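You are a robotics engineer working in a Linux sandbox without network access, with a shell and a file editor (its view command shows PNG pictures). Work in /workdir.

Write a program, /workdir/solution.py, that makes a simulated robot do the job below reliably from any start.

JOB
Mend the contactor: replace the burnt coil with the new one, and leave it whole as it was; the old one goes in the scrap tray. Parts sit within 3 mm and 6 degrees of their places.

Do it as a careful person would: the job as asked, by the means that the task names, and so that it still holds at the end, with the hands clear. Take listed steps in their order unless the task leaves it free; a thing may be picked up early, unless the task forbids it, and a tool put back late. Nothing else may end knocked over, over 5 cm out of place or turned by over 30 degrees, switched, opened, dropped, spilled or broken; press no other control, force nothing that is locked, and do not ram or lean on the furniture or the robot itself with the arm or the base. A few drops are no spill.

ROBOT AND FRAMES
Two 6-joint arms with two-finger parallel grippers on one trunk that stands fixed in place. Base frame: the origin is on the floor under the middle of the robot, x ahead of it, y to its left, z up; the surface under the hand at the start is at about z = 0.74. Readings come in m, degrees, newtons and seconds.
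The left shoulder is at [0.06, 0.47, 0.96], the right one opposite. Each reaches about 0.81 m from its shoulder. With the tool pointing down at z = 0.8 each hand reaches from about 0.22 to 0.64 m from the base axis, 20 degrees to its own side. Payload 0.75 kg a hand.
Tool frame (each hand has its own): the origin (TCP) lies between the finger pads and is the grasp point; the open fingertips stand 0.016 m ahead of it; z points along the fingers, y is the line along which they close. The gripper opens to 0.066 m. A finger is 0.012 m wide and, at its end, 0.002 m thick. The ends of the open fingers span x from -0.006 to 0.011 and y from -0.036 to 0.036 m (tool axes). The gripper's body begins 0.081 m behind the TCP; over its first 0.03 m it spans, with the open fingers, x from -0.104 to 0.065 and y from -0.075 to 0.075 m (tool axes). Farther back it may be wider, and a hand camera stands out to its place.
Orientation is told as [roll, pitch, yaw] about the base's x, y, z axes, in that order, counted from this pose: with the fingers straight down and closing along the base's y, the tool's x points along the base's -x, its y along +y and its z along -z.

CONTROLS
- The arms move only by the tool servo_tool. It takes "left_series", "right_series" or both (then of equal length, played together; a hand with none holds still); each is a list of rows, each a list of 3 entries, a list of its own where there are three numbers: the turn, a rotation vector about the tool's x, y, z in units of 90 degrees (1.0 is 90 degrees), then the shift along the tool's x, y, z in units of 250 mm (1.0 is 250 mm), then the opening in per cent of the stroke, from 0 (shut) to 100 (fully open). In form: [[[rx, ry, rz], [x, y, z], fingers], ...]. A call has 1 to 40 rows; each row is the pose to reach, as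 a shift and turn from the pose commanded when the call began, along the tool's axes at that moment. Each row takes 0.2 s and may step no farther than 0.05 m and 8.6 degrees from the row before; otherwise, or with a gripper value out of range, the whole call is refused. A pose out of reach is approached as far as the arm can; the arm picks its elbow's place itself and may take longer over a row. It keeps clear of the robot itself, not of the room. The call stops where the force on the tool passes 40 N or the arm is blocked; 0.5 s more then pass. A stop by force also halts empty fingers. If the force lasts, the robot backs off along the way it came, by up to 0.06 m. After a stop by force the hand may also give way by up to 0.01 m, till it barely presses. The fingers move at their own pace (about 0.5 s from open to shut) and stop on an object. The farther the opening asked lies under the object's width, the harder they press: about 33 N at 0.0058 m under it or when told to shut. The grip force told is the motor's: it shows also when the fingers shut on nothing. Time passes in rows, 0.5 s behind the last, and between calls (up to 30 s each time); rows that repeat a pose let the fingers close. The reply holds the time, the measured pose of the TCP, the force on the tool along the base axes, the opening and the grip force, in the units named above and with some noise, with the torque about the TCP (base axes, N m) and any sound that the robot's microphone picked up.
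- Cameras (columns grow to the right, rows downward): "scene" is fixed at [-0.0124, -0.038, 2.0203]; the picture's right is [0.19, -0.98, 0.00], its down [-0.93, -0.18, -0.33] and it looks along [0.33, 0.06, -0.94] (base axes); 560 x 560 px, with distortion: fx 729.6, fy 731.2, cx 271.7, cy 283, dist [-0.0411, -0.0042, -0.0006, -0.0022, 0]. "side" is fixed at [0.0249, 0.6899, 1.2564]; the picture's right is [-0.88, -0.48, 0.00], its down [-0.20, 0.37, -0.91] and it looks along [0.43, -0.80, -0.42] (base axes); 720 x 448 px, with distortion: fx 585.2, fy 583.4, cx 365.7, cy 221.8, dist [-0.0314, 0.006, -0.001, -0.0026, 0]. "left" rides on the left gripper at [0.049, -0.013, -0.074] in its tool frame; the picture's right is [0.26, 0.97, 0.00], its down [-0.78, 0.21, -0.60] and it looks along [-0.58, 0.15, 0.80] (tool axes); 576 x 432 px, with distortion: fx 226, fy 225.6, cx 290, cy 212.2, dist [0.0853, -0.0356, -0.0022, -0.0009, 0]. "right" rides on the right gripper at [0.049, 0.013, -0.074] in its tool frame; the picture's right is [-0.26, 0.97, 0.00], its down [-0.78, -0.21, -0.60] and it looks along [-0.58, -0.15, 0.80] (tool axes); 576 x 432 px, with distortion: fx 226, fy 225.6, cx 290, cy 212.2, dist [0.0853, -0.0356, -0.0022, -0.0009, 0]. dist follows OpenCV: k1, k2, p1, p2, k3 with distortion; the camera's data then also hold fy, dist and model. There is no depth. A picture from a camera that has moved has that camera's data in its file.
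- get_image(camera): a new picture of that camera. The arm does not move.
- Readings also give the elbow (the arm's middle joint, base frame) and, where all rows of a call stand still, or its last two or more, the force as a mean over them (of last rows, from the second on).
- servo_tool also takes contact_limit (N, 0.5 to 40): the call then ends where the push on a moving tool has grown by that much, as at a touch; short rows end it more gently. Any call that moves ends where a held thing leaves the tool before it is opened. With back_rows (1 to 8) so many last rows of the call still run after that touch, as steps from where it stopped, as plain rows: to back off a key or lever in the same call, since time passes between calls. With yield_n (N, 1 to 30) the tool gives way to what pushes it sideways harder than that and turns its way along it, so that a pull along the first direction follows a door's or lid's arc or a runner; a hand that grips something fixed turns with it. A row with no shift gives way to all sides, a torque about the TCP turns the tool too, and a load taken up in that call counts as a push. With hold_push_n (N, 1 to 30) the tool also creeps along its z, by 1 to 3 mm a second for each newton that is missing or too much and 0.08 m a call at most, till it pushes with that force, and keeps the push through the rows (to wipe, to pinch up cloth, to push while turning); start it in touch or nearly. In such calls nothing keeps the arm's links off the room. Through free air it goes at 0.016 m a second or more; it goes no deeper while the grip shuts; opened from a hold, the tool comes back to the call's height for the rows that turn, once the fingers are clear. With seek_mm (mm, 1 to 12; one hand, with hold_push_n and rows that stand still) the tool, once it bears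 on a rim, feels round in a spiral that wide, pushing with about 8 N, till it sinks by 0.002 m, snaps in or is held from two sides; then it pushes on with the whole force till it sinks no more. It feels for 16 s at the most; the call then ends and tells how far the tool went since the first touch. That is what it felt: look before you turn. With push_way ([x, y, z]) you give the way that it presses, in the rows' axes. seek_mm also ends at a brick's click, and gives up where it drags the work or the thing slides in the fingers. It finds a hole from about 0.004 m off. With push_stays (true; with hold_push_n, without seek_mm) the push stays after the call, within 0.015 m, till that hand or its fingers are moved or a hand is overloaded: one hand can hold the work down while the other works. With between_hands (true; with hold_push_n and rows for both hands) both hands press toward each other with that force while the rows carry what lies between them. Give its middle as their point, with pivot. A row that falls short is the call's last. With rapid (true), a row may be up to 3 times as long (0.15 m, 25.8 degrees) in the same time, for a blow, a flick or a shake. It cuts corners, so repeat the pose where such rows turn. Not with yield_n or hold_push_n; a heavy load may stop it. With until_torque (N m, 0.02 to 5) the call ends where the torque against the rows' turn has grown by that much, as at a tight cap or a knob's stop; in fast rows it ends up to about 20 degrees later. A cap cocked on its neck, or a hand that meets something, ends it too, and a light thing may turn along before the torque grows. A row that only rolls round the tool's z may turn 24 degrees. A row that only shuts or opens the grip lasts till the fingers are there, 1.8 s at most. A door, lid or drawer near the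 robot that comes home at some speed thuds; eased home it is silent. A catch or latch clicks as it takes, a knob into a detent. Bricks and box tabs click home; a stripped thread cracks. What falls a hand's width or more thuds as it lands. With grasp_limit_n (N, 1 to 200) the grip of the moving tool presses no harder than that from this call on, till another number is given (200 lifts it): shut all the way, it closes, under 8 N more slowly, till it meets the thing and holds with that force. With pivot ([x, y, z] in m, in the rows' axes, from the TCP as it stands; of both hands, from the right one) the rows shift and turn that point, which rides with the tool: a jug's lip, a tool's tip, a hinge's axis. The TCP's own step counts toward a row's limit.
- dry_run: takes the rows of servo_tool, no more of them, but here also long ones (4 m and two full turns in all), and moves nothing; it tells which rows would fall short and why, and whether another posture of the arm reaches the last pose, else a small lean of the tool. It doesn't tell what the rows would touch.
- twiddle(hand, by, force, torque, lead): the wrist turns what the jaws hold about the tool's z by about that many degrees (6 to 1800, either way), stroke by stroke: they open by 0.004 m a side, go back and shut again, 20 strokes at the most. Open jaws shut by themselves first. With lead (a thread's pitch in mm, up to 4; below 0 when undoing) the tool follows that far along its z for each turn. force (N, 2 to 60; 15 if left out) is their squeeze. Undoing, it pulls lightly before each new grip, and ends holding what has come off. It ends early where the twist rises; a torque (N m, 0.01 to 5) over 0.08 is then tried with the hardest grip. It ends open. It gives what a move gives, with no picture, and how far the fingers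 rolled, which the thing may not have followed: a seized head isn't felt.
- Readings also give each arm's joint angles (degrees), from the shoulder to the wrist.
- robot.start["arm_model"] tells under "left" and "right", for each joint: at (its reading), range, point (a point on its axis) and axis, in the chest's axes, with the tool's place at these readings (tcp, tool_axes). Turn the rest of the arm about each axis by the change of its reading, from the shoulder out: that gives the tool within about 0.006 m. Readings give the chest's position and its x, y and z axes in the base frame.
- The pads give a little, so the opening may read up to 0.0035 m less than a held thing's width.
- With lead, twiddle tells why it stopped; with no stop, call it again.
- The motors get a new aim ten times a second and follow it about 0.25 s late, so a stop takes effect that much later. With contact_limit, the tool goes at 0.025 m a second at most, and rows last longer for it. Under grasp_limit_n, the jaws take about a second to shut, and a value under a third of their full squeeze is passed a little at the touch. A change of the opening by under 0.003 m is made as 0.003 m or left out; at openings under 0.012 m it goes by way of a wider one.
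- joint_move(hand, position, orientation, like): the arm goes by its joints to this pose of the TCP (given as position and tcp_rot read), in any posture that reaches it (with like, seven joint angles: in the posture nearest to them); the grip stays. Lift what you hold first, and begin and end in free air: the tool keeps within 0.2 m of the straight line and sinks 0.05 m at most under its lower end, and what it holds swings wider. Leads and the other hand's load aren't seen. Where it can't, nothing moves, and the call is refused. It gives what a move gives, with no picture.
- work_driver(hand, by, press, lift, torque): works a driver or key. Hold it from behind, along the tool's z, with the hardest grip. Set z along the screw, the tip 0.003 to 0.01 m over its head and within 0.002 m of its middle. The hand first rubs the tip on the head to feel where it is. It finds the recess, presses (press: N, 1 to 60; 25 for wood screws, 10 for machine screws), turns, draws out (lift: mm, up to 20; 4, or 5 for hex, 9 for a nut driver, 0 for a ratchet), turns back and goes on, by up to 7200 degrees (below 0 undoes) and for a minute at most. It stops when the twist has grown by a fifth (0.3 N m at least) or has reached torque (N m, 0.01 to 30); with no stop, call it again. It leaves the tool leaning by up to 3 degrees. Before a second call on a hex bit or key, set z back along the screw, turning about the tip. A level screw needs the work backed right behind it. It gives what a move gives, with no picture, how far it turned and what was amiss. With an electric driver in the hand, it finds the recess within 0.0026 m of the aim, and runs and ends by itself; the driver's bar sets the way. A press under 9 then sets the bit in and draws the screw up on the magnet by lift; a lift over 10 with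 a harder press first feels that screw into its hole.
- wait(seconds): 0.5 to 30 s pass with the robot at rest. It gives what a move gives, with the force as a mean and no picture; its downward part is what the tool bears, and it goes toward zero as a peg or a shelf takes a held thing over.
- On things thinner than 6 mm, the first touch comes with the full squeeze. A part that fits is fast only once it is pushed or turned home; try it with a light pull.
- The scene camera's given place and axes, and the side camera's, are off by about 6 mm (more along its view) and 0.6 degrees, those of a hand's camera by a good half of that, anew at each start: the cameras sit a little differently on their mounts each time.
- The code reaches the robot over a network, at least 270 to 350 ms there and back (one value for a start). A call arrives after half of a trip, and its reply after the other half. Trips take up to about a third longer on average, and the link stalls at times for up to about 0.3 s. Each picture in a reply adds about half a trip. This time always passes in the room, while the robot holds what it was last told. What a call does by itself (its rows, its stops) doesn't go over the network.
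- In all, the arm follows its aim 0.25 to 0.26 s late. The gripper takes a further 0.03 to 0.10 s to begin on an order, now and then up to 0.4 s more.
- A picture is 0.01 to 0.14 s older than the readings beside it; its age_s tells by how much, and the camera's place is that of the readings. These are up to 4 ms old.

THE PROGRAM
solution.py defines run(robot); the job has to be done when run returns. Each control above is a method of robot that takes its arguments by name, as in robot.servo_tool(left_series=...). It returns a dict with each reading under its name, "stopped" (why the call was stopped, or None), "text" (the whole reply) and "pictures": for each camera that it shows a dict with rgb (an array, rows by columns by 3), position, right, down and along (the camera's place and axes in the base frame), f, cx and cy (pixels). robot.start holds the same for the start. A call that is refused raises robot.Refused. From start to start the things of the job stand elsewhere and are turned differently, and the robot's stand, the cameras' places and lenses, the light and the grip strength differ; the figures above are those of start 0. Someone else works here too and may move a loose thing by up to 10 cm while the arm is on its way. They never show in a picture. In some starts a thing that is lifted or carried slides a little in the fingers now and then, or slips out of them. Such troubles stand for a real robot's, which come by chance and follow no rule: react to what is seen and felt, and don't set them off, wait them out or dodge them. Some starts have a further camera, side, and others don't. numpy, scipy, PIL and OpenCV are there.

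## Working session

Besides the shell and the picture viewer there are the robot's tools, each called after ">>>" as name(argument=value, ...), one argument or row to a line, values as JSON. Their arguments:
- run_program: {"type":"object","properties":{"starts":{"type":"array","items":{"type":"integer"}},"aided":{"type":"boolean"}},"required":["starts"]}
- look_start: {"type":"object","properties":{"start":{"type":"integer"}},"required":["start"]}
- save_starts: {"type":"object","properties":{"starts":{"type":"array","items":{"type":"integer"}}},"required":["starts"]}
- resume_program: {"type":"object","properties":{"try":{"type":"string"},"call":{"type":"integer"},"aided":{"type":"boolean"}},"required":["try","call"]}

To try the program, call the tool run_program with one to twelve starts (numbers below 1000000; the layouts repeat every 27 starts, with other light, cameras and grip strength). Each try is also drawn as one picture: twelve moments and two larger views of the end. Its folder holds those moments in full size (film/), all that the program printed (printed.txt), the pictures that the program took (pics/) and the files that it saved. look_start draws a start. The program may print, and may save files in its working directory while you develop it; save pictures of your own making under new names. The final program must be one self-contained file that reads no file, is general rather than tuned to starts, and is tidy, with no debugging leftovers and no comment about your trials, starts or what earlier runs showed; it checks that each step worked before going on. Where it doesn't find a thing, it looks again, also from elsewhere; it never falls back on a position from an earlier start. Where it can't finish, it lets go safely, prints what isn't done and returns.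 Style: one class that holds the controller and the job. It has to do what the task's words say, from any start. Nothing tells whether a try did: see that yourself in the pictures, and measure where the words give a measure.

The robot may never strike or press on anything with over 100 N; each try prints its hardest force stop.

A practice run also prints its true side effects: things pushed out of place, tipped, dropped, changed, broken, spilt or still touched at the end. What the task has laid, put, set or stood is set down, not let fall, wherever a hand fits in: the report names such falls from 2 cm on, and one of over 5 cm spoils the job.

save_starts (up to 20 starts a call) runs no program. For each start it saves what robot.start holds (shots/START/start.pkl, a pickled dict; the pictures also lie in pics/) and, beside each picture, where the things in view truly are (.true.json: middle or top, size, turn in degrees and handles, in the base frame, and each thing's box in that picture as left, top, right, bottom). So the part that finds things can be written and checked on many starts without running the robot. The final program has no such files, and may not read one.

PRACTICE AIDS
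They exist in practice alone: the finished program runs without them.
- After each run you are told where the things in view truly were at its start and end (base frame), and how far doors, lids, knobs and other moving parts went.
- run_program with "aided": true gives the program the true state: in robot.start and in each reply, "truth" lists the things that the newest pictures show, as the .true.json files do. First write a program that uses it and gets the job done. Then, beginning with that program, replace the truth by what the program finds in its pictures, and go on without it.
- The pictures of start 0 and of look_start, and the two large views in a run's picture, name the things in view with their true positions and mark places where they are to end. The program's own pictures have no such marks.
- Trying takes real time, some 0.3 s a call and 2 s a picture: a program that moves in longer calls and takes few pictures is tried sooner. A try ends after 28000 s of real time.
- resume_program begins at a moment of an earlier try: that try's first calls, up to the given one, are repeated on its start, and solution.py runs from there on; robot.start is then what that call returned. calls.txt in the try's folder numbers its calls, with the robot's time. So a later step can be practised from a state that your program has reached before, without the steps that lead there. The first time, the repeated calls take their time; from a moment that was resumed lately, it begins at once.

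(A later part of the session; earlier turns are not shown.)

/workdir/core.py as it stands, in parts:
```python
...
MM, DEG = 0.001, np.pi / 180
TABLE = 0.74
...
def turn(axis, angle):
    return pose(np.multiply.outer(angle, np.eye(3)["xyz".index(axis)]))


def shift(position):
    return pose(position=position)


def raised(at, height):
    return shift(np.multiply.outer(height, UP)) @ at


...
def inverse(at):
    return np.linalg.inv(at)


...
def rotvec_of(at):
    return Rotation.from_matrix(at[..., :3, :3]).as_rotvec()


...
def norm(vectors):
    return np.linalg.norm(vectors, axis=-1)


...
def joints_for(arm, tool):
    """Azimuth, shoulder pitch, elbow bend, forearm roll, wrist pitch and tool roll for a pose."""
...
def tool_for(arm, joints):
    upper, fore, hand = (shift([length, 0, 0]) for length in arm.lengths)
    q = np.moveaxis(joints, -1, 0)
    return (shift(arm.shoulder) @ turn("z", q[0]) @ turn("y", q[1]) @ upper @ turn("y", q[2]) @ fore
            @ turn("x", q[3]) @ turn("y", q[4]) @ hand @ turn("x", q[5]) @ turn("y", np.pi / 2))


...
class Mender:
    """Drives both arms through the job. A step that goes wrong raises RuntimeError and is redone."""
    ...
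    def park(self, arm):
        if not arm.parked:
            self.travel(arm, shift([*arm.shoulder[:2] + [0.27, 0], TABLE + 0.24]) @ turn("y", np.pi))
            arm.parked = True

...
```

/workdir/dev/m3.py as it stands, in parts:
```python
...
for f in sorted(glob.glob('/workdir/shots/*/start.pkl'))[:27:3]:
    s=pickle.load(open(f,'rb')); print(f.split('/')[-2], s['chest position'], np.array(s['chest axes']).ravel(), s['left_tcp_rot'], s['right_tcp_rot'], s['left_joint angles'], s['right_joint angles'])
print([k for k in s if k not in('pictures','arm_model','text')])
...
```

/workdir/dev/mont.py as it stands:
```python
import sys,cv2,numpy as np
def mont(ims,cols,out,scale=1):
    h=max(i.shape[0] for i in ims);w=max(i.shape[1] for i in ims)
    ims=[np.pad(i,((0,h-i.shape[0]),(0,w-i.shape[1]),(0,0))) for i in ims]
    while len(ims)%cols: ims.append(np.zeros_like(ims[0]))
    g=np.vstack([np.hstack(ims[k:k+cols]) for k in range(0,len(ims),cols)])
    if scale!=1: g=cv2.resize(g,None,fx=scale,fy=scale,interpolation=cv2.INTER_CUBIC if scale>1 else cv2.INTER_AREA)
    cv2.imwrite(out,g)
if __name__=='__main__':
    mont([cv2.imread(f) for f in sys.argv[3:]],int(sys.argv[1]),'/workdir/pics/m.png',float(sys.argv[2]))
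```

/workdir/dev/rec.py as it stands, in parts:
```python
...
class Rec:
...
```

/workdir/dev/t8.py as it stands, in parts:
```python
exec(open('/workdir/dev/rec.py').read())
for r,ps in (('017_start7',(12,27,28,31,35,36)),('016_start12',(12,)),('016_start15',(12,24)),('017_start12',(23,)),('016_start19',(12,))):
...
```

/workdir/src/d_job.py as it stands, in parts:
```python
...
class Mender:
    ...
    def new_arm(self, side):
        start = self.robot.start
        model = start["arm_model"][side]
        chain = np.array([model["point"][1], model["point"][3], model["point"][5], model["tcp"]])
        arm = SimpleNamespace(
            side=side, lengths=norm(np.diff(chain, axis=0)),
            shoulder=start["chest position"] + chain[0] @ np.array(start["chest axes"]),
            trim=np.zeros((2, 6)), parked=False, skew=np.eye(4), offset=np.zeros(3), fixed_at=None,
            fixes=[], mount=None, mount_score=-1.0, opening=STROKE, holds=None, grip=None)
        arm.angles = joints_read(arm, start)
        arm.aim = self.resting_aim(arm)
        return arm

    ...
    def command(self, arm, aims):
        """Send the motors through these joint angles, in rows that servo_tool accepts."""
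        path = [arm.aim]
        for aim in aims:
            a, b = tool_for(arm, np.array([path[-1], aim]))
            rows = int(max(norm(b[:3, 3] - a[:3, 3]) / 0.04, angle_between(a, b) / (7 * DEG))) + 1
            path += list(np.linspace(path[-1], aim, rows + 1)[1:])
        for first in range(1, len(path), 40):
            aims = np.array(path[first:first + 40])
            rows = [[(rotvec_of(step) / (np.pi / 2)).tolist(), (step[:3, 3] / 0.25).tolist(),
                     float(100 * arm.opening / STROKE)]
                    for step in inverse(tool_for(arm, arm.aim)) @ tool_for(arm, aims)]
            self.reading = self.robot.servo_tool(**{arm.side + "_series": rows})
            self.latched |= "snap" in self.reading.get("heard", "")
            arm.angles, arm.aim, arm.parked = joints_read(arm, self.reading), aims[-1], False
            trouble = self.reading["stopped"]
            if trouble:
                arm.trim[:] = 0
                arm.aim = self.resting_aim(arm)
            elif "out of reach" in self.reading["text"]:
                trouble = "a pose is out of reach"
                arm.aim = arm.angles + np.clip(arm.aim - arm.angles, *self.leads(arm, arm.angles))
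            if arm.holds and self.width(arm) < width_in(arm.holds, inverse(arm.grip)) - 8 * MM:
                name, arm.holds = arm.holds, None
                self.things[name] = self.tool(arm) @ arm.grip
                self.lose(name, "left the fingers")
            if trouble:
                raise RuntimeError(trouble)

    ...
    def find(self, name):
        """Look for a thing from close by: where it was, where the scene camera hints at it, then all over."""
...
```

```bash
cd /workdir && grep -n "PLAN" runs/018_start30/log.txt | cut -c1-260; n=$(grep -n "PLAN carrier->seat" runs/018_start30/log.txt | head -1 | cut -d: -f1); sed -n "$n,\$p" runs/018_start30/log.txt | cut -c1-210 | head -48
```

```text
17:t=8 call 3 p1 PLAN cover->aside left via=aside up=[0. 0. 1.]>[0. 0. 1.] from [348.07  17.03 822.15] lean 5 span 0.526 roll 35 to [320.21 201.08 770.15] lean 5 span 0.362 roll 52
48:t=57 call 28 p5 PLAN carrier->aside left via=aside up=[0. 0. 1.]>[0. 0. 1.] from [347.88  -1.81 817.03] lean 15 span 0.512 roll 39 to [420.02 222.24 764.03] lean 15 span 0.411 roll 78
82:t=109 call 49 p10 PLAN armature->aside left via=aside up=[0. 0. 1.]>[0. 0. 1.] from [347.88  -1.81 810.13] lean 15 span 0.512 roll 39 to [420.02 222.24 764.03] lean 15 span 0.411 roll 79
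108:t=149 call 70 p14 PLAN burnt coil->tray right via=tray up=[0. 0. 1.]>[0. 0. 1.] from [347.85  -4.72 782.16] lean 10 span 0.518 roll -36 to [ 349.82 -217.39  774.16] lean 10 span 0.350 roll -5
138:t=196 call 97 p18 PLAN new coil->seat right via=seat up=[0. 0. 1.]>[0. 0. 1.] from [ 296.91 -107.32  770.15] lean 5 span 0.417 roll 29 to [347.87  -3.13 782.15] lean 5 span 0.534 roll -32
199:t=261 call 142 p25 PLAN armature->seat left via=seat up=[-0. -0.  1.]>[0. 0. 1.] from [421.65 220.73 764.03] lean 15 span 0.412 roll 76 to [347.88  -1.81 810.13] lean 15 span 0.512 roll 38
268:t=327 call 185 p34 PLAN carrier->seat right via=aside up=[ 0. -0. -1.]>[ 0. -1.  0.] from [415.79  -3.24 766.18] lean -40 span 0.496 roll 83 to [ 325.99 -111.91  784.49] lean 50 span 0.457 roll 137
288:t=366 call 203 p37 PLAN carrier->seat right via=aside up=[-0.  0. -1.]>[ 0. -1.  0.] from [418.49   1.42 763.89] lean -35 span 0.507 roll 95 to [ 323.28 -115.52  783.37] lean 55 span 0.415 roll 143
t=327 call 185 p34 PLAN carrier->seat right via=aside up=[ 0. -0. -1.]>[ 0. -1.  0.] from [415.79  -3.24 766.18] lean -40 span 0.496 roll 83 to [ 325.99 -111.91  784.49] lean 50 span 0.457 roll 137
     mv t=336 travel n=22 z=240.8 e=[-3.28 -3.93  0.78] want=[ 54.93 -55.16  50.91   9.09  15.08 -40.62] miss=[-0.7  -0.89  0.67 -0.22 -0.13 -0.48] F=[12.1, -1.4, 0.2]
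     mv t=341 travel n=22 z=85.5 e=[-0.44  2.74  0.35] want=[ 43.    55.09 -35.04  55.18 -36.3   88.24] miss=[ 0.36  0.11 -0.35 -0.41 -0.32  0.06] F=[-10.2, -11.1, 5.1]
   fit p34 ['carrier'] s=0.86 n=205 u=0.8 d=[ 2.17 -5.95 -0.65] r=[-1.29 -0.89 -0.23]
     mv t=344 glide n=5 z=48.9 e=[2.3  1.41 5.49] want=[ 1.46  6.25 -3.24  1.57 -3.2  -1.34] miss=[-0.12 -0.46  0.12  1.24 -0.2  -0.46] F=[-10.0, -11.8, 9.2]
     mv t=345 nudge n=1 z=48.2 e=[2.55 2.4  4.82] want=[ 0.16  0.41  0.   -1.11  0.    0.3 ] miss=[-0.   -0.3  -0.08  1.1  -0.4  -0.2 ] F=[-6.9, -11.1, 10.4]
     mv t=346 nudge n=1 z=47.8 e=[2.53 2.29 4.38] want=[ 0.    0.32  0.   -1.29  0.49  0.4 ] miss=[ 0.01 -0.27 -0.08  0.99 -0.47  0.1 ] F=[-5.8, -8.4, 8.5]
     mv t=347 nudge n=1 z=47.6 e=[1.6  2.43 4.34] want=[ 0.    0.3   0.   -1.19  0.5   0.  ] miss=[ 0.02 -0.19 -0.36  0.3   0.08  0.6 ] F=[-6.7, -7.7, 9.1]
     mv t=348 nudge n=1 z=47.2 e=[1.58 2.29 3.72] want=[ 0.    0.24  0.   -1.33  0.28  0.59] miss=[ 0.02 -0.11 -0.46  0.02  0.14  0.81] F=[-7.4, -7.5, 10.1]
     mv t=349 nudge n=1 z=46.6 e=[1.37 1.13 3.05] want=[ 0.    0.22  0.   -1.15  0.28  0.39] miss=[-0.02 -0.24 -0.02  0.46 -0.19  0.81] F=[-1.7, -3.4, 10.5]
   fit p35 ['carrier'] s=0.91 n=248 u=0.4 d=[ 1.26 -0.08  0.42] r=[-0.06  0.15 -0.24]
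     mv t=353 nudge n=1 z=43.2 e=[-3.63  4.74  4.4 ] want=[-0.83  0.76  0.    1.93  0.   -2.86] miss=[ 0.5  -0.36  0.    0.57  0.12  1.76] F=[-4.7, -0.6, 13.7]
  t=353 descend touch=True e=[-3.5   4.86 15.54] F=[-4.7, -0.6, 13.7]
Trouble: the carrier does not let the fingers down beside it.
     mv t=357 glide n=4 z=71.9 e=[-0.9 -0.8 -1.4] want=[ 0.   -3.63  0.28 -4.12  1.87  4.97] miss=[ 0.03  0.08 -0.06 -0.68  0.24 -0.87] F=[11.3, 12.0, -10.1]
     mv t=366 travel n=20 z=127.5 e=[-1.42 -1.94 -1.44] want=[ 14.57 -16.83  10.11 -53.5    6.02 -91.71] miss=[ 0.18 -0.07  0.34 -0.59  0.16  0.01] F=[8.9, 13.5, -5.1]
   fit p36 ['base', 'new coil', 'armature'] s=0.66 n=995 u=0.5 d=[-0.21  0.25  0.6 ] r=[ 0.06 -0.17 -0.06]
   fit p36 ['carrier'] s=0.11 n=322 u=0.6 d=[-0.04  0.38  0.06] r=[ 0.    0.   -0.08]
   fit p36 ['carrier'] s=0.81 n=127 u=1.8 d=[ 0.69  7.93 -3.85] r=[ 0.31 -1.37  0.96]
  t=366 SEATED? carrier [ 70.08  18.56 -36.36] [ -4.79 178.57   0.47]
t=366 call 203 p37 PLAN carrier->seat right via=aside up=[-0.  0. -1.]>[ 0. -1.  0.] from [418.49   1.42 763.89] lean -35 span 0.507 roll 95 to [ 323.28 -115.52  783.37] lean 55 span 0.415 roll 143
     mv t=382 travel n=20 z=72.6 e=[ 0.92 -2.74 -6.79] want=[-15.01  14.99 -10.02  46.97  -5.93  96.35] miss=[-0.15  0.64 -0.05 -0.57 -0.14  0.45] F=[3.1, 1.5, 4.2]
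   fit p37 ['carrier'] s=0.90 n=210 u=1.3 d=[ 0.1  -8.31  3.81] r=[-1.67  0.41 -0.73]
     mv t=384 glide n=3 z=40.2 e=[ 0.8  -0.65 -1.81] want=[ 1.43  4.5  -3.5  -0.96 -1.43  2.02] miss=[-0.06  0.15  0.13  0.25 -0.38 -0.82] F=[-9.0, -12.0, 7.1]
   fit p38 ['carrier'] s=0.89 n=252 u=0.3 d=[-0.5  -0.61  0.28] r=[-0.04  0.15  0.13]
     mv t=388 nudge n=1 z=37.0 e=[0.32 0.73 1.24] want=[ 0.    0.22  0.   -1.13  0.    1.43] miss=[ 0.02 -0.08 -0.05  0.13 -0.05  0.27] F=[-6.5, -7.9, 8.2]
     mv t=389 nudge n=1 z=35.8 e=[1.15 2.65 5.71] want=[-0.37  0.92  0.    2.29  0.   -2.73] miss=[ 0.02 -0.42 -0.09  0.73 -0.06  0.33] F=[-9.8, -8.7, 9.9]
     mv t=390 nudge n=1 z=32.1 e=[2.11 1.3  4.78] want=[ 0.    0.75  0.   -0.7   0.   -0.37] miss=[-0.14 -0.34 -0.13  0.59  0.05  0.07] F=[-10.5, -9.3, 11.9]
  t=390 descend touch=False e=[1.79 1.13 6.74] F=[-10.5, -9.3, 11.9]
     mv t=391 nudge n=1 z=31.5 e=[1.83 1.99 6.67] want=[ 0.    0.74  0.    0.28  0.   -0.96] miss=[ 0.02 -0.61 -0.04  0.13 -0.13  0.86] F=[-7.4, -7.4, 12.8]
     mv t=392 nudge n=1 z=31.3 e=[1.68 2.96 7.51] want=[ 0.    0.75  0.    0.    0.   -1.01] miss=[ 0.02 -0.58 -0.21  0.39  0.08  0.31] F=[-1.4, 0.2, 13.7]
     mv t=393 nudge n=1 z=31.4 e=[1.21 3.46 8.25] want=[ 0.    0.7   0.   -0.86  0.    0.  ] miss=[-0.   -0.67  0.01  1.26 -0.   -0.7 ] F=[3.7, 4.9, 14.5]
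     mv t=394 nudge n=1 z=30.3 e=[1.69 2.7  7.1 ] want=[ 0.    0.66  0.   -1.27  0.    0.82] miss=[-0.01 -0.54 -0.2   0.48  0.11  0.98] F=[-10.7, -7.6, 18.5]
  t=395 grip 30.7 F=[-7.6, -5.0, 15.6] skew=[-0.47  0.02  2.22] off=[-1.01 -4.55 -2.06]
     mv t=403 travel n=31 z=46.4 e=[-0.43 -0.53 -7.4 ] want=[  30.74   -8.26   23.37 -111.46   30.25   38.74] miss=[ 0.27  1.58 -0.52 -0.64  0.61 -0.34] F=[-2.3, -12.0, 6.1]
   fit p39 ['carrier'] s=0.50 n=203 u=0.6 d=[ 0.01  0.05 -0.01] r=[ 0.02 -0.    0.01]
   fit p39 ['carrier'] s=0.82 n=204 u=1.8 d=[ 2.35 -0.38 -1.05] r=[ 0.1   0.06 -0.  ]
   fit p39 ['carrier'] s=0.81 n=206 u=0.7 d=[ 2.69 -0.51 -1.04] r=[ 0.25  0.63 -0.1 ]
  t=403 p39 grip moved [-0.49  0.27  2.53] [-0.04  0.09  0.06]
     mv t=405 nudge n=1 z=49.9 e=[0.11 0.13 1.39] want=[ 0.   -0.67  0.    1.07 -0.43  0.41] miss=[ 0.02 -0.11 -0.07  0.05  0.23 -0.21] F=[-0.7, -1.4, -8.3]
     mv t=406 nudge n=1 z=40.6 e=[-0.29 -0.84 -5.55] want=[ 0.    0.49  0.   -0.24 -0.3   0.57] miss=[ 0.08  0.87 -0.03 -0.48 -0.09  0.03] F=[0.1, -0.7, 5.0]
     mv t=407 nudge n=1 z=45.4 e=[0.3  1.41 2.88] want=[ 0.   -0.27  0.    0.    0.    0.74] miss=[ 0.02 -0.39  0.01 -0.09 -0.02 -0.14] F=[2.6, 9.4, -9.7]
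     mv t=408 nudge n=1 z=38.1 e=[ 0.96  0.12 -0.6 ] want=[ 0.    0.91  0.   -0.29 -0.28  0.81] miss=[ 0.    0.25  0.01 -0.61  0.1   0.29] F=[-1.2, -0.4, 4.5]
     mv t=409 nudge n=1 z=37.5 e=[ 0.88 -0.09  2.45] want=[ 0.    0.24  0.    0.26 -0.4   0.34] miss=[ 0.02 -0.15  0.04 -0.34  0.42 -0.34] F=[-1.2, -1.6, 4.4]
Trouble: a pose is out of reach.
     mv t=412 glide n=4 z=72.8 e=[-0.1 -0.6  5. ] want=[ 0.   -4.48  0.96  1.49  1.49 -3.52] miss=[ 0.06 -0.68  0.22  0.04  0.44 -0.58] F=[4.3, 12.1, -10.8]
     mv t=419 travel n=34 z=217.2 e=[-93.93 -64.08  -9.27] want=[-43.58  14.17  38.11 171.27  84.84  23.16] miss=[  25.92  -26.59  -27.58 -103.41  -25.55  -14.76] F=[4.1, 9.3, -6.1]
Trouble: a pose is out of reach.
```

```bash
cd /workdir && n=$(grep -n "left the fingers" runs/018_start37/log.txt | head -1 | cut -d: -f1); sed -n "$((n-14)),$((n+62))p" runs/018_start37/log.txt | grep -v "   fit p.*s=0.[0-3]" | cut -c1-215
```

```text
   fit p18 ['new coil'] s=0.82 n=327 u=0.4 d=[-0.93 -0.67  0.34] r=[ 0.18 -0.01 -0.23]
     mv t=171 nudge n=1 z=51.5 e=[ 0.86  1.55 -1.12] want=[ 0.    0.54  0.   -0.35 -0.35  0.57] miss=[ 0.04 -0.15  0.56  0.36 -0.48 -0.27] F=[2.0, -3.3, 5.1]
     mv t=172 nudge n=1 z=46.5 e=[-0.73  1.33 -0.81] want=[ 0.    0.42  0.   -0.4  -0.64  0.25] miss=[-0.01  0.07  0.05 -0.    0.29 -0.25] F=[-4.2, 7.0, 4.3]
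     mv t=173 nudge n=1 z=41.9 e=[ 0.16  0.21 -0.11] want=[ 0.    0.46  0.    0.   -0.85  0.  ] miss=[0.02 0.01 0.   0.01 0.02 0.3 ] F=[-2.7, 4.9, 5.5]
     mv t=174 nudge n=1 z=39.7 e=[ 0.24 -0.83  3.05] want=[ 0.    0.56  0.    0.   -0.55 -0.26] miss=[-0.02 -0.38  0.09 -0.   -0.05  0.26] F=[0.7, -4.1, 4.2]
     mv t=175 nudge n=1 z=32.2 e=[0.01 0.68 0.79] want=[ 0.    0.89  0.    0.   -0.58 -0.36] miss=[ 0.04 -0.07 -0.01 -0.02  0.26  0.36] F=[-5.2, 11.1, 4.5]
  t=175 descend touch=False e=[-0.08  0.75  0.97] F=[-5.2, 11.1, 4.5]
  t=177 grip 47.6 F=[-4.6, 9.3, 5.5] skew=[-3.37  4.29  5.38] off=[-1.57  1.64  1.89]
     mv t=178 glide n=3 z=48.0 e=[-0.7  0.7 -3.6] want=[ 0.   -1.99 -0.26 -0.14  2.22  0.38] miss=[-0.04  0.27  0.24  0.03 -0.33 -0.08] F=[2.9, -4.5, -10.1]
   fit p19 ['new coil'] s=0.53 n=291 u=1.2 d=[ 0.    0.11 -0.05] r=[ 0.01 -0.    0.01]
   fit p19 ['new coil'] s=0.85 n=292 u=0.9 d=[ 0.13  0.37 -0.91] r=[-0.34 -0.09 -0.22]
   fit p19 ['new coil'] s=0.85 n=294 u=0.5 d=[ 0.11  0.36 -0.93] r=[-0.46 -0.09 -0.26]
  t=182 call 108 HEARD None STOP stopped in row 6 (left hand): the held thing left the tool; the commanded pose is now the measured one F=[1.5, -1.0, -0.2] w=0.0
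     mv t=182 travel n=31 z=53.4 e=[-145.59 -114.56  -46.74] want=[  25.33   -5.8     0.73   -6.96   -2.82 -171.68] miss=[-21.9    5.36  -0.4    5.97   2.08 149.48] F=[1.5, -1.0, -0.2]
Trouble: the new coil left the fingers.
     mv t=186 glide n=4 z=80.0 e=[-0.8  0.8 -3.5] want=[ 0.   -2.7  -0.95 -0.18  3.62  0.54] miss=[-0.02  0.4  -0.04 -0.03  0.09 -0.04] F=[-1.4, 1.1, -8.1]
     mv t=193 travel n=21 z=239.8 e=[-0.63 -0.52 -0.25] want=[ 55.66 -62.94  59.84  -3.17  -3.84 -28.12] miss=[ 0.05 -0.24  0.27 -0.24 -0.25  0.32] F=[11.7, -2.8, 3.5]
   fit p20 ['new coil'] s=0.82 n=147 u=1.1 d=[ 7.64 -0.67  0.01] r=[0.   0.   3.74]
   fit p20 ['new coil'] s=0.83 n=147 u=3.0 d=[-25.31   5.74  -0.01] r=[ 0.   -0.    3.81]
   fit p20 ['new coil'] s=0.81 n=147 u=3.3 d=[-13.64 -25.75   0.01] r=[ 0.   -0.    3.53]
  t=193 p20 SEARCH new coil 0.82/147 [332.85  25.83] up=[0. 0. 1.]; 0.83/147 [333.07  25.78] up=[0. 0. 1.]; 0.81/147 [333.02  25.98] up=[0. 0. 1.];
     mv t=200 travel n=20 z=123.1 e=[-0.49 -1.49 -1.96] want=[-56.59  44.57 -34.77   0.61 -16.97   1.34] miss=[-0.11  0.5  -0.5  -0.1   0.29  0.16] F=[-4.4, 10.4, 3.1]
   fit p21 ['new coil'] s=0.81 n=236 u=2.2 d=[ 15.98 -18.59   2.45] r=[-1.01 -1.1   3.97]
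   fit p21 ['new coil'] s=0.82 n=236 u=1.7 d=[16.34  7.01  2.36] r=[-0.58 -1.05  4.03]
   fit p21 ['new coil'] s=0.82 n=236 u=1.5 d=[-7.19 10.57  2.13] r=[-0.46 -0.84  3.95]
   fit p21 ['new coil'] s=0.85 n=42 u=1.1 d=[8.14 2.43 6.86] r=[-0.6  -1.58  3.62]
  t=200 p21 SEARCH new coil 0.82/236 [338.13  20.52] up=[0. 0. 1.]; 0.82/236 [338.22  20.39] up=[0. 0. 1.]; 0.81/236 [338.06  20.52] up=[0. 0. 1.]; 0.85/42 [482.93   4.28] up=[0. 0. 1.];
t=200 call 116 p22 PLAN new coil->seat left via=seat up=[0. 0. 1.]>[0. 0. 1.] from [337.66  18.07 770.  ] lean 0 span 0.531 roll 44 to [497.07 146.23 782.  ] lean 0 span 0.545 roll -125
     mv t=225 travel n=10 z=87.5 e=[-0.32  1.67 -2.46] want=[ -0.24  17.14 -24.9    0.6   19.72  42.2 ] miss=[ 0.06  0.2   0.14  0.01  0.12 -0.  ] F=[-10.1, 19.3, 1.1]
   fit p22 ['new coil'] s=0.87 n=294 u=0.8 d=[0.15 1.83 2.7 ] r=[-0.37 -0.91  0.39]
     mv t=229 glide n=3 z=56.3 e=[-0.48  0.51 -0.67] want=[-0.22  1.36  3.15  0.8  -5.72 -1.32] miss=[ 0.02 -0.03  0.2  -0.1  -0.11  0.12] F=[2.1, -3.5, 5.1]
   fit p23 ['new coil'] s=0.85 n=330 u=0.5 d=[-0.81  0.32  0.66] r=[-0.26  0.16 -0.45]
     mv t=232 nudge n=1 z=49.9 e=[ 0.06 -0.07 -0.92] want=[ 0.    0.53  0.    0.   -0.45  0.33] miss=[-0.02 -0.06  0.31  0.09 -0.48 -0.23] F=[2.6, -2.6, 4.9]
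     mv t=234 nudge n=1 z=44.4 e=[-0.58  0.7  -1.57] want=[ 0.    0.42  0.    0.   -0.33  0.  ] miss=[-0.03  0.18 -0.01  0.02  0.12  0.  ] F=[-3.0, 7.2, 4.6]
     mv t=235 nudge n=1 z=41.0 e=[-0.56  1.03 -0.2 ] want=[ 0.    0.34  0.    0.   -0.57  0.  ] miss=[-0.    0.02  0.01 -0.    0.3   0.  ] F=[-3.7, 7.8, 4.1]
     mv t=236 nudge n=1 z=36.3 e=[-0.46  0.49 -0.1 ] want=[ 0.    0.49  0.    0.   -0.79  0.  ] miss=[-0.02  0.04 -0.05 -0.01  0.24  0.  ] F=[-2.8, 6.2, 4.0]
     mv t=237 nudge n=1 z=31.4 e=[ 0.42 -0.63 -0.13] want=[ 0.    0.52  0.    0.2  -0.68 -0.25] miss=[ 0.01 -0.    0.03  0.   -0.26  0.15] F=[1.5, -2.0, 3.9]
  t=237 descend touch=False e=[ 0.53 -0.7  -0.14] F=[1.5, -2.0, 3.9]
  t=238 grip 47.2 F=[0.6, 0.3, 4.4] skew=[-3.57  4.33  5.38] off=[-1.57  1.64  2.96]
     mv t=240 glide n=3 z=47.0 e=[-0.7  2.  -3.9] want=[ 0.   -2.03 -0.25 -0.13  2.26  0.29] miss=[-0.03  0.28  0.3   0.22 -0.12 -0.29] F=[0.7, 1.0, -10.1]
   fit p24 ['new coil'] s=0.55 n=293 u=0.3 d=[ 0.    0.01 -0.03] r=[-0.01  0.   -0.  ]
   fit p24 ['new coil'] s=0.85 n=292 u=1.5 d=[ 1.   -0.34 -0.44] r=[-0.47 -0.1  -0.21]
   fit p24 ['new coil'] s=0.85 n=292 u=1.4 d=[ 1.01 -0.34 -0.46] r=[-0.58 -0.14 -0.25]
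     mv t=249 travel n=30 z=96.6 e=[ 0.22 -1.72 -2.42] want=[  22.31   -2.84   -5.33   -1.55    5.25 -167.26] miss=[-0.08  0.29 -0.07 -0.14 -0.43 -0.14] F=[-1.5, 0.2, 2.1]
   fit p25 ['new coil'] s=0.81 n=292 u=0.7 d=[-0.02 -0.06 -0.02] r=[-0.01  0.   -0.01]
   fit p25 ['new coil'] s=0.81 n=292 u=0.2 d=[-0.04 -0.19  0.06] r=[-0.13 -0.01 -0.05]
   fit p25 ['new coil'] s=0.81 n=292 u=0.1 d=[-0.03 -0.18  0.05] r=[-0.17 -0.01 -0.03]
   fit p25 ['base'] s=0.96 n=445 u=0.6 d=[ 0.47  1.84 -1.76] r=[0.5  0.85 0.06]
     mv t=253 glide n=2 z=81.4 e=[-1.26  0.4  -0.81] want=[ 0.27  1.95 -0.49  0.24 -0.73 -0.01] miss=[-0.03 -0.01  0.18 -0.06  0.1  -0.09] F=[-12.4, 9.1, 0.8]
     mv t=254 nudge n=1 z=81.0 e=[-0.22  0.96 -0.48] want=[ 0.    0.    0.    0.2  -0.34  0.  ] miss=[0.03 0.05 0.01 0.11 0.17 0.  ] F=[-14.5, 11.4, 0.7]
     mv t=255 nudge n=1 z=81.6 e=[ 1.05 -0.46 -1.49] want=[ 0.   -0.23  0.   -0.24  0.    0.  ] miss=[ 0.02  0.22 -0.11  0.04 -0.31  0.  ] F=[5.8, -5.1, -8.1]
   fit p26 ['new coil'] s=0.81 n=292 u=0.6 d=[-0.01  0.05  0.03] r=[ 0.02  0.   -0.  ]
   fit p26 ['new coil'] s=0.81 n=292 u=0.4 d=[-0.03  0.09  0.07] r=[0.32 0.05 0.01]
   fit p26 ['new coil'] s=0.81 n=292 u=0.1 d=[-0.01  0.1   0.08] r=[0.42 0.07 0.02]
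   fit p26 ['base'] s=0.93 n=494 u=0.5 d=[-0.04  0.    0.51] r=[ 0.17  0.09 -0.01]
     mv t=258 nudge n=1 z=82.6 e=[ 1.74 -1.4   1.52] want=[0.   0.   0.   0.   0.31 0.  ] miss=[ 0.   -0.14 -0.04 -0.   -0.49  0.  ] F=[14.7, -12.0, -6.7]
     mv t=259 nudge n=1 z=82.8 e=[ 1.74 -1.45  0.31] want=[ 0.    0.    0.   -0.2   0.65  0.  ] miss=[ 0.03 -0.03 -0.01 -0.09 -0.63  0.  ] F=[13.2, -11.8, -8.2]
     mv t=260 nudge n=1 z=83.5 e=[ 0.74 -0.65  0.75] want=[0.   0.   0.   0.   0.65 0.25] miss=[ 0.01 -0.09  0.01 -0.03 -0.24  0.05] F=[15.8, -12.3, -8.3]
     mv t=261 nudge n=1 z=80.1 e=[-1.47  1.61 -0.32] want=[0.   0.32 0.   0.   0.   0.  ] miss=[ 0.03  0.1  -0.14  0.01  0.75  0.3 ] F=[-12.8, 9.5, 1.4]
   fit p27 ['new coil'] s=0.80 n=292 u=0.4 d=[0.01 0.03 0.01] r=[ 0.02 -0.01  0.01]
   fit p27 ['new coil'] s=0.78 n=292 u=0.5 d=[-0.02  0.06  0.04] r=[ 0.34 -0.05  0.11]
   fit p27 ['new coil'] s=0.78 n=292 u=0.2 d=[-0.01  0.05  0.05] r=[ 0.43 -0.06  0.09]
   fit p27 ['base'] s=0.94 n=529 u=0.7 d=[0.2  0.15 0.8 ] r=[ 0.15 -0.03 -0.1 ]
     mv t=264 nudge n=1 z=80.4 e=[ 0.05  0.91 -1.8 ] want=[ 0.   -0.3   0.    0.   -0.47 -0.25] miss=[ 0.14  0.25 -0.14 -0.18  0.16  0.05] F=[6.9, -6.3, -9.1]
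     mv t=265 nudge n=1 z=83.7 e=[ 1.59 -0.98  1.31] want=[ 0.   -0.21  0.    0.    0.    0.25] miss=[-0.   -0.25  0.23  0.1  -0.7  -0.15] F=[13.8, -10.5, -7.0]
     mv t=266 nudge n=1 z=84.0 e=[-0.23  0.49  0.4 ] want=[ 0.    0.    0.   -0.2   0.54  0.  ] miss=[-0.01 -0.04 -0.    0.1   0.17  0.1 ] F=[6.7, -5.0, -7.1]
   fit p28 ['new coil'] s=0.83 n=292 u=0.3 d=[ 0.   -0.02 -0.01] r=[ 0. -0.  0.]
   fit p28 ['new coil'] s=0.83 n=292 u=0.1 d=[-0.01 -0.1   0.06] r=[ 0.09 -0.03 -0.02]
   fit p28 ['new coil'] s=0.83 n=292 u=0.1 d=[ 0.   -0.09  0.07] r=[ 0.11 -0.07 -0.03]
   fit p28 ['base'] s=0.91 n=460 u=1.1 d=[-0.29 -0.42 -1.2 ] r=[-0.18  0.08  0.08]
     mv t=268 nudge n=1 z=82.3 e=[0.13 0.35 0.21] want=[ 0.    0.32  0.   -0.2  -0.38  0.  ] miss=[ 0.03  0.01 -0.07  0.01  0.13  0.4 ] F=[-13.0, 9.3, 1.4]
   fit p29 ['new coil'] s=0.82 n=292 u=0.4 d=[-0.    0.04  0.02] r=[0.01 0.01 0.  ]
   fit p29 ['new coil'] s=0.83 n=292 u=0.4 d=[-0.02  0.1  -0.  ] r=[0.23 0.12 0.06]
   fit p29 ['new coil'] s=0.82 n=292 u=0.2 d=[-0.04  0.11 -0.03] r=[0.31 0.15 0.06]
   fit p29 ['base'] s=0.94 n=523 u=1.0 d=[-0.1  0.6  1.1] r=[ 0.16 -0.03 -0.01]
     mv t=271 line_up n=1 z=75.7 e=[ 1.72 -1.93  2.62] want=[-0.    0.85 -0.    0.   -0.    0.  ] miss=[-0.   -0.2  -0.14 -0.13 -0.36  0.1 ] F=[-3.4, 3.1, 7.1]
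  t=271 p29 entered [ 1.25 -1.7  32.64] [-0.73  0.07 -0.39]
```

```bash
cd /workdir && n=$(grep -n "p29 entered" runs/018_start37/log.txt | head -1 | cut -d: -f1); sed -n "$((n+1)),$((n+60))p" runs/018_start37/log.txt | grep -v "   fit p.*s=0.[0-3]" | cut -c1-215 | head -50
```

```text
     mv t=274 sink n=12 z=69.8 e=[-1.49  0.54 -1.4 ] want=[-0.2   0.57 -0.16  0.72 -0.05 -0.88] miss=[-0.13  0.12  0.07  0.21  0.26 -0.22] F=[-10.0, 6.7, 1.7]
     mv t=275 nudge n=1 z=66.4 e=[0.89 0.13 0.88] want=[ 0.    0.45  0.    0.   -0.44  0.  ] miss=[ 0.14 -0.09 -0.02 -0.22 -0.1   0.3 ] F=[-6.9, 3.7, 2.9]
     mv t=276 nudge n=1 z=61.9 e=[ 0.46 -0.61  0.77] want=[ 0.    0.55  0.    0.   -0.28  0.  ] miss=[-0.02 -0.05 -0.06 -0.01 -0.08  0.  ] F=[-4.3, 1.4, 4.5]
     mv t=278 nudge n=1 z=58.0 e=[ 0.55 -0.61  1.16] want=[ 0.    0.53  0.    0.   -0.28  0.  ] miss=[ 0.01 -0.26  0.27 -0.06 -0.44  0.  ] F=[0.6, -2.0, 5.2]
     mv t=278 nudge n=1 z=54.0 e=[0.19 0.02 0.12] want=[ 0.    0.43  0.    0.    0.   -0.25] miss=[-0.02  0.09 -0.19  0.09  0.2   0.05] F=[-13.0, 8.6, 1.9]
     mv t=280 nudge n=1 z=49.6 e=[ 0.37 -0.3   1.45] want=[ 0.    0.61  0.    0.   -0.59  0.  ] miss=[-0.   -0.15 -0.01  0.    0.   -0.2 ] F=[-4.5, 2.6, 4.4]
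     mv t=281 nudge n=1 z=45.0 e=[ 0.29 -0.54  1.19] want=[ 0.    0.61  0.    0.   -0.41  0.  ] miss=[-0.02 -0.14  0.04 -0.01 -0.09 -0.1 ] F=[0.0, -1.5, 4.7]
     mv t=282 nudge n=1 z=44.0 e=[ 0.87 -0.21  4.47] want=[ 0.    0.57  0.    0.   -0.36  0.  ] miss=[ 0.03 -0.45 -0.03  0.01  0.23  0.  ] F=[-12.8, 10.2, 8.3]
     mv t=283 nudge n=1 z=43.8 e=[ 0.86 -0.61  8.68] want=[ 0.    0.93  0.    0.   -0.63  0.  ] miss=[ 0.01 -0.88 -0.05 -0.03  0.6   0.2 ] F=[-22.2, 16.2, 12.8]
  t=283 descend touch=True e=[ 1.2  -1.01  8.69] F=[-22.2, 16.2, 12.8]
  t=283 sunk True [ 0.98 -0.92  0.69] [ 0.16  0.43 -0.01]
     mv t=287 glide n=4 z=83.2 e=[-1.2  1.   1.3] want=[-0.   -3.37 -1.19 -0.16  4.55  0.43] miss=[-0.02 -0.48  0.66  0.08 -0.19  0.27] F=[-1.2, 0.7, -7.6]
   fit p30 ['base'] s=0.88 n=806 u=0.5 d=[ 0.28 -0.17 -0.59] r=[ 0.06 -0.01  0.01]
   fit p30 ['new coil'] s=0.89 n=274 u=1.2 d=[ 0.6  -0.37  0.17] r=[0.02 0.01 0.09]
   fit p30 ['new coil'] s=0.96 n=276 u=0.4 d=[-0.02  0.38  0.71] r=[ 0.31 -0.5   0.27]
  t=288 SEATED? new coil [ 0.6  -0.36  0.17] [0.02 0.01 0.09]
t=288 call 160 p31 PLAN armature->seat left via=seat up=[ 0. -0.  1.]>[0. 0. 1.] from [401.29 319.69 764.16] lean 10 span 0.361 roll 81 to [497.06 144.39 810.26] lean 10 span 0.528 roll 62
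     mv t=298 travel n=36 z=83.7 e=[-1.03  0.46  0.02] want=[ 16.04 -30.25  57.52 -10.98 -31.19 202.77] miss=[ 0.03  0.02 -0.06 -0.    0.43 -0.27] F=[12.6, -5.6, -5.2]
   fit p31 ['armature'] s=0.64 n=236 u=1.1 d=[ 6.69  2.53 -1.19] r=[ 0.01 -0.01  0.95]
     mv t=302 glide n=5 z=42.6 e=[ 1.01 -0.05  0.33] want=[-0.06  7.19 -0.63 -0.97 -7.08  0.54] miss=[ 0.04  0.05 -0.21  0.06  0.13  0.36] F=[-9.4, 5.2, 5.5]
   fit p32 ['armature'] s=0.66 n=257 u=0.7 d=[ 0.17 -1.62  0.37] r=[ 0.   -0.01 -0.7 ]
     mv t=304 nudge n=1 z=36.8 e=[ 1.46 -0.31  0.02] want=[ 0.    0.89  0.   -0.99 -0.75  1.18] miss=[-0.09  0.06 -0.12  0.4  -0.25 -0.18] F=[-8.4, 2.9, 4.1]
     mv t=305 nudge n=1 z=31.3 e=[ 1.45 -0.64  0.04] want=[ 0.    0.86  0.   -0.27 -0.43  0.  ] miss=[ 0.    0.03 -0.03 -0.13 -0.41  0.3 ] F=[-2.6, 1.1, 5.3]
     mv t=306 nudge n=1 z=27.8 e=[-0.11 -0.38 -0.1 ] want=[0.   0.52 0.   0.   0.   0.  ] miss=[-0.06  0.03 -0.04  0.01  0.04 -0.1 ] F=[-6.1, 3.9, 5.0]
  t=306 descend touch=False e=[-0.27 -0.23  2.09] F=[-6.1, 3.9, 5.0]
     mv t=307 nudge n=1 z=27.3 e=[-0.42 -0.08  3.22] want=[ 0.    0.59  0.    0.   -0.68  0.  ] miss=[-0.02 -0.5  -0.02  0.09  0.67  0.  ] F=[-11.9, 6.2, 14.5]
     mv t=308 nudge n=1 z=27.2 e=[-0.23 -0.31  3.08] want=[ 0.    0.5   0.    0.   -0.63  0.  ] miss=[-0.01 -0.47 -0.04 -0.03  0.61  0.  ] F=[-15.8, 5.9, 18.9]
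     mv t=309 nudge n=1 z=27.1 e=[-0.11 -0.07  3.12] want=[ 0.    0.51  0.    0.   -0.57  0.  ] miss=[ 0.02 -0.46 -0.07  0.01  0.67  0.  ] F=[-11.5, 5.3, 21.2]
     mv t=310 nudge n=1 z=27.1 e=[-0.08 -0.17  3.02] want=[ 0.    0.48  0.    0.   -0.52  0.  ] miss=[ 0.01 -0.47 -0.02  0.    0.53  0.  ] F=[-12.3, 6.5, 26.3]
  t=311 call 172 HEARD None STOP stopped in row 1 (left hand): the force on the tool passed its limit at 52 N (the readings are from after the stop); the commanded pose is now the measured one F=[-14.0, 0.4, 21.2] w
Trouble: stopped in row 1 (left hand): the force on the tool passed its limit at 52 N (the readings are from after the stop); the commanded pose is now the measured one.
     mv t=316 glide n=4 z=55.0 e=[ 4.8  6.3 -2. ] want=[ 0.   -4.67 -0.19  0.94  4.81 -1.15] miss=[-0.21  0.4  -0.29  4.25 -0.5   0.75] F=[-2.2, 1.3, -8.8]
t=317 call 176 p33 PLAN armature->seat left via=seat up=[ 0. -0.  1.]>[0. 0. 1.] from [408.13 320.59 764.16] lean 10 span 0.367 roll 81 to [497.06 144.39 810.26] lean 10 span 0.528 roll 62
     mv t=319 travel n=4 z=82.6 e=[ 0.45 -0.94 -1.15] want=[ 1.09 -4.25 -0.06 -2.97  3.26 -0.91] miss=[-1.41  0.1   0.04  3.76 -0.59  1.01] F=[1.2, -1.4, -8.3]
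   fit p33 ['armature'] s=0.79 n=171 u=1.4 d=[-7.29  1.1  -0.12] r=[ 0.   -0.   -0.75]
     mv t=322 glide n=5 z=40.4 e=[ 3.41  3.37 -1.91] want=[ 0.38  5.49  1.89 -4.9  -6.84  0.16] miss=[-0.6   0.35 -0.2   4.39 -0.64  0.44] F=[1.9, -1.5, 5.7]
     mv t=323 nudge n=1 z=39.2 e=[ 0.24  5.1  -1.53] want=[ 0.72  0.    0.   -4.75  0.71  0.  ] miss=[-0.3   0.08  0.18  3.56 -0.17  0.7 ] F=[-0.7, -0.7, 2.8]
     mv t=324 nudge n=1 z=39.6 e=[-0.86  6.08 -2.2 ] want=[ 0.   -0.36  0.   -2.64  0.   -1.78] miss=[0.01 0.27 0.01 2.85 0.5  0.08] F=[3.0, -1.0, -10.0]
     mv t=325 nudge n=1 z=44.5 e=[1.82 4.75 0.02] want=[ 0.   -0.71  0.   -2.85  0.    0.  ] miss=[ 0.04 -0.03 -0.04  2.56  0.06 -0.1 ] F=[7.9, -3.6, -9.0]
     mv t=326 nudge n=1 z=45.3 e=[1.75 4.56 0.5 ] want=[ 0.    0.    0.   -2.63  0.    0.  ] miss=[ 0.01 -0.13  0.02  2.53  0.02  0.  ] F=[8.5, -3.7, -8.0]
     mv t=327 nudge n=1 z=45.3 e=[ 1.41  3.53 -0.29] want=[ 0.    0.    0.   -2.56  0.    0.  ] miss=[-0.05  0.01  0.    2.14 -0.1   0.  ] F=[4.4, -2.6, -7.1]
   fit p34 ['armature'] s=0.73 n=255 u=0.6 d=[ 1.08 -1.96  0.21] r=[-0.   -0.01 -0.35]
     mv t=329 glide n=1 z=41.9 e=[ 1.63 -2.07 -0.42] want=[-0.05  0.7  -0.42 -2.54 -0.1   0.72] miss=[-0.87  0.1  -0.09  2.24 -0.71  0.58] F=[-9.1, 3.8, 4.9]
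     mv t=330 nudge n=1 z=41.7 e=[ 0.93  2.72 -0.34] want=[ 1.02  0.    0.   -2.7   0.84  0.  ] miss=[-0.28  0.1  -0.2   2.51  0.26 -0.2 ] F=[-10.6, 2.6, 4.3]
     mv t=331 nudge n=1 z=42.0 e=[1.94 4.4  0.1 ] want=[ 0.    0.    0.   -1.59  0.   -0.9 ] miss=[ 0.29 -0.02 -0.06  1.56  0.06  0.7 ] F=[-5.7, 1.8, 4.9]
     mv t=332 nudge n=1 z=41.8 e=[ 1.97  3.9  -0.52] want=[ 0.    0.    0.   -2.4   0.    0.25] miss=[ 0.04  0.05 -0.01  2.12 -0.22  0.25] F=[-5.3, 0.9, 4.2]
     mv t=334 nudge n=1 z=41.7 e=[ 2.42  3.67 -0.33] want=[ 0.    0.    0.   -2.25  0.35  0.  ] miss=[-0.01  0.04 -0.05  2.24 -0.29  0.1 ] F=[0.2, -0.3, 3.3]
     mv t=335 nudge n=1 z=41.5 e=[ 0.6   4.27 -0.43] want=[ 0.    0.    0.   -2.19  0.35 -0.25] miss=[ 0.    0.01  0.01  2.19  0.16 -0.35] F=[-9.4, 4.9, 3.5]
   fit p35 ['armature'] s=0.70 n=185 u=0.4 d=[-0.34  1.16  0.09] r=[-0.   -0.    0.14]
     mv t=337 nudge n=1 z=36.5 e=[2.43 3.44 0.35] want=[ 0.    0.87  0.   -1.91 -0.86  0.  ] miss=[ 0.01 -0.07 -0.04  2.12 -0.21 -0.1 ] F=[-2.9, 1.6, 5.5]
```

```bash
cd /workdir && sed -n '240,267p' runs/018_start30/log.txt | grep -v "mv t" | cut -c1-200; sed -n '48,107p' runs/018_start30/log.txt | grep -v "   fit" | grep -E "Trouble|descend|grip|PLAN" | cut -c1-200; python3 - <<'EOF'
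exec(open('/workdir/dev/rec.py').read())
R=Rec('018_start30')
for i,c in enumerate(R.log):
    if c[0]=='servo_tool' and 'out of reach' in c[2]['text']:
        t=c[2]['text']; k=t.find('out of reach'); print(i,c[2]['time'],c[2]['right_joint angles'],c[2]['right_position'],len(c[1]['right_series']),t[max(0,k-150):k+250].replace('\n',' | '))
        if i>226: break
print(R.start['arm_model']['right']['range'])
EOF
```

```text
   fit p31 ['armature'] s=0.81 n=156 u=0.4 d=[ 0.    0.04 -0.01] r=[-0.01  0.    0.  ]
   fit p31 ['armature'] s=0.83 n=153 u=0.4 d=[-0.04  0.08  0.11] r=[-0.16  0.18  0.01]
   fit p31 ['armature'] s=0.82 n=154 u=0.4 d=[-0.04  0.08  0.1 ] r=[-0.24  0.31 -0.02]
   fit p31 ['base', 'new coil'] s=0.79 n=655 u=0.2 d=[ 0.09 -0.14  0.16] r=[ 0.03  0.03 -0.01]
   fit p32 ['armature'] s=0.72 n=154 u=0.1 d=[-0.01  0.    0.  ] r=[-0.01  0.    0.  ]
   fit p32 ['armature'] s=0.72 n=152 u=0.3 d=[-0.07  0.02  0.13] r=[-0.12  0.12 -0.01]
   fit p32 ['armature'] s=0.71 n=154 u=0.8 d=[-0.25  0.84  2.3 ] r=[ 2.84 -0.24  0.26]
   fit p32 ['base', 'new coil'] s=0.79 n=656 u=0.4 d=[0.02 0.03 0.45] r=[-0.05  0.07  0.04]
  t=316 p32 entered [-0.57 -0.83  9.67] [-0.09 -0.19 -0.21]
  t=321 descend touch=True e=[ 0.45 -0.69  7.37] F=[-11.4, 16.6, 11.2]
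  t=321 sunk True [ 0.32 -0.65 -0.63] [ 0.08  0.32 -0.07]
   mount left 0.93 [ 44.26 -11.3  -68.43]
   fit p33 ['base', 'new coil'] s=0.85 n=748 u=0.7 d=[ 0.   -0.13 -0.92] r=[ 0.2  -0.3  -0.08]
   fit p33 ['armature'] s=0.87 n=141 u=1.6 d=[ 0.89 -0.72 -0.01] r=[ 0.01  0.01 -0.07]
   fit p33 ['armature'] s=0.89 n=230 u=0.9 d=[ 0.93 -0.77 -0.73] r=[-0.76 -0.2  -0.13]
  t=327 SEATED? armature [ 0.9  -0.71 -0.01] [ 0.01  0.01 -0.07]
t=57 call 28 p5 PLAN carrier->aside left via=aside up=[0. 0. 1.]>[0. 0. 1.] from [347.88  -1.81 817.03] lean 15 span 0.512 roll 39 to [420.02 222.24 764.03] lean 15 span 0.411 roll 78
  t=72 descend touch=False e=[-0.66 -0.54 -0.79] F=[-7.1, 9.0, 4.9]
  t=73 grip 31.4 F=[-3.8, 5.2, 2.2] skew=[ 0.33  1.95 -0.82] off=[-0.68  5.35  3.54]
Trouble: the carrier left the fingers.
t=109 call 49 p10 PLAN armature->aside left via=aside up=[0. 0. 1.]>[0. 0. 1.] from [347.88  -1.81 810.13] lean 15 span 0.512 roll 39 to [420.02 222.24 764.03] lean 15 span 0.411 roll 79
  t=131 descend touch=False e=[ 0.4  -0.58  3.03] F=[-2.7, 4.1, 5.0]
  t=134 grip 19.5 F=[-9.5, 12.1, 3.6] skew=[ 0.15  1.88 -0.78] off=[-0.82  5.11  3.97]
  t=143 descend touch=True e=[ 0.92  0.13 25.76] F=[1.7, 1.4, 13.2]
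222 409.4 [76.0, 43.1, 0.0, 101.6, -65.9, 63.8, 141.1] [0.3185, -0.1088, 0.7796] 1 th: 0.0307 | right_gripper_force: 31.3 | right_joint angles: [76.0, 43.1, 0.0, 101.6, -65.9, 63.8, 141.1] | right_elbow: [0.12, -0.2291, 1.1391] | right hand out of reach, approached as far as the arm can: row 1 (row 1: the arm would meet the robot's body; short by 0.004 m and 1.0 degrees) | right joints allow a turn about the tool's z of: [30.0, -140.0] | chest position: [-0.0001, 0.0001, 0.9601] | chest axes:
225 418.7 [58.4, 25.5, 0.0, 113.2, 3.7, 125.3, 144.8] [0.1465, -0.3091, 0.9593] 40 dth: 0.0307 | right_gripper_force: 31.1 | right_joint angles: [58.4, 25.5, 0.0, 113.2, 3.7, 125.3, 144.8] | right_elbow: [0.156, -0.3139, 1.205] | right hand out of reach, approached as far as the arm can: row 28 (row 28: joint 5 at its end (1 is at the shoulder); short by 0.004 m and 2.0 degrees) | right joints allow a turn about the tool's z of: [30.0, -320.0] | chest position: [-0.0001, 0.0001, 0.9601] | che
227 420.7 [58.4, 23.7, 0.0, 113.3, 3.8, 125.3, 144.9] [0.1462, -0.3092, 0.9652] 4 dth: 0.0307 | right_gripper_force: 31.2 | right_joint angles: [58.4, 23.7, 0.0, 113.3, 3.8, 125.3, 144.9] | right_elbow: [0.1522, -0.321, 1.211] | right hand out of reach, approached as far as the arm can: row 1 (row 1: joint 5 at its end (1 is at the shoulder); short by 0.008 m and 0.0 degrees) | right joints allow a turn about the tool's z of: [30.0, -320.0] | chest position: [-0.0001, 0.0001, 0.9601] | chest
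[[-175.0, 175.0], [-104.0, 70.0], [0.0, 0.0], [2.0, 178.0], [-175.0, 175.0], [-105.0, 126.0], [-175.0, 175.0]]
```

```bash
cd /workdir && grep -E "PLAN|descend|Trouble" runs/018_start37/log.txt | cut -c1-150 | head -14; cat core.py > solution.py; cat >> solution.py <<'EOF'

import pickle
def run(robot):
    m = Mender(robot); m.backdrop[:] = TABLE; out = []
    for arm in m.arms: m.park(arm)
    rng = np.random.default_rng(1)
    for arm in m.arms:
        n = 0
        while n < 350:
            lean, way = rng.uniform(0, 56) * DEG, rng.uniform(-np.pi, np.pi)
            t = shift([rng.uniform(.21, .45), rng.uniform(-.3, .3), TABLE + rng.uniform(.02, .1)]) @ turn('z', way) @ turn('y', np.pi - lean) @ turn('z', rng.choice([0, np.pi]) + rng.uniform(-.4, .4) * (lean > 20 * DEG) + rng.uniform(-3, 3) * (lean < 20 * DEG))
            w = t[:3, 3] - arm.lengths[2] * t[:3, 2]; span = norm(w - arm.shoulder); q = joints_for(arm, t); a = q / DEG
            if not (.27 < span < .57) or a[1] > -13 or a[4] > 116 or a[4] < 20 or abs(a[5]) > 160 or (w[0] > .33 and rng.random() > .1): continue
            n += 1
            qa = joints_for(arm, raised(t, .1))
            path = np.vstack([np.linspace(arm.aim, qa, 13)[1:], np.linspace(qa, q, 4)[1:]])
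            rows = [[(rotvec_of(s) / (np.pi / 2)).tolist(), (s[:3, 3] / 0.25).tolist(), 100] for s in inverse(tool_for(arm, arm.aim)) @ tool_for(arm, path)]
            try: r = robot.dry_run(**{arm.side + '_series': rows}); text = r['text']; keys = list(r)
            except robot.Refused as e: text = 'REFUSED ' + str(e)
            out.append((arm.side, t, q, w, text))
    pickle.dump(out, open('probe.pkl', 'wb')); print(keys)
EOF
```

```text
t=8 call 3 p1 PLAN cover->aside left via=aside up=[0. 0. 1.]>[0. 0. 1.] from [497.18 166.39 822.16] lean 10 span 0.517 roll 63 to [360.12 182.66 770.1
  t=34 descend touch=False e=[-1.06  0.88 -2.12] F=[-12.7, 9.4, 2.2]
  t=49 descend touch=True e=[-0.04 -0.53 24.94] F=[-8.1, 9.1, 20.2]
t=54 call 28 p5 PLAN carrier->aside left via=aside up=[0. 0. 1.]>[0. 0. 1.] from [497.07 145.97 817.03] lean 15 span 0.518 roll 68 to [500.01 322.24 7
  t=69 descend touch=False e=[ 0.48 -0.12 -1.11] F=[-4.3, 2.9, 4.4]
  t=80 descend touch=True e=[ 0.48 -0.16 24.93] F=[-9.9, 2.2, 12.5]
t=86 call 50 p9 PLAN armature->aside left via=aside up=[0. 0. 1.]>[0. 0. 1.] from [497.06 144.39 810.26] lean 10 span 0.528 roll 62 to [400.   320.66 
  t=99 descend touch=False e=[-0.97  0.07 -1.12] F=[-6.0, 6.0, 3.9]
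  t=111 descend touch=True e=[ 1.24 -0.65 27.75] F=[-4.5, 2.6, 13.7]
t=117 call 71 p13 PLAN burnt coil->tray left via=tray up=[0. 0. 1.]>[0. 0. 1.] from [497.09 150.56 780.84] lean 30 span 0.490 roll 89 to [476.11  14.1
  t=134 descend touch=False e=[ 0.12 -0.39  0.9 ] F=[-7.4, 4.3, 4.1]
  t=151 descend touch=True e=[ 0.66 -1.62 21.53] F=[-5.2, 6.8, 9.6]
t=157 call 95 p17 PLAN new coil->seat left via=seat up=[0. 0. 1.]>[0. 0. 1.] from [323.02  20.03 769.71] lean -5 span 0.533 roll 47 to [497.08 147.79 
  t=175 descend touch=False e=[-0.08  0.75  0.97] F=[-5.2, 11.1, 4.5]
```

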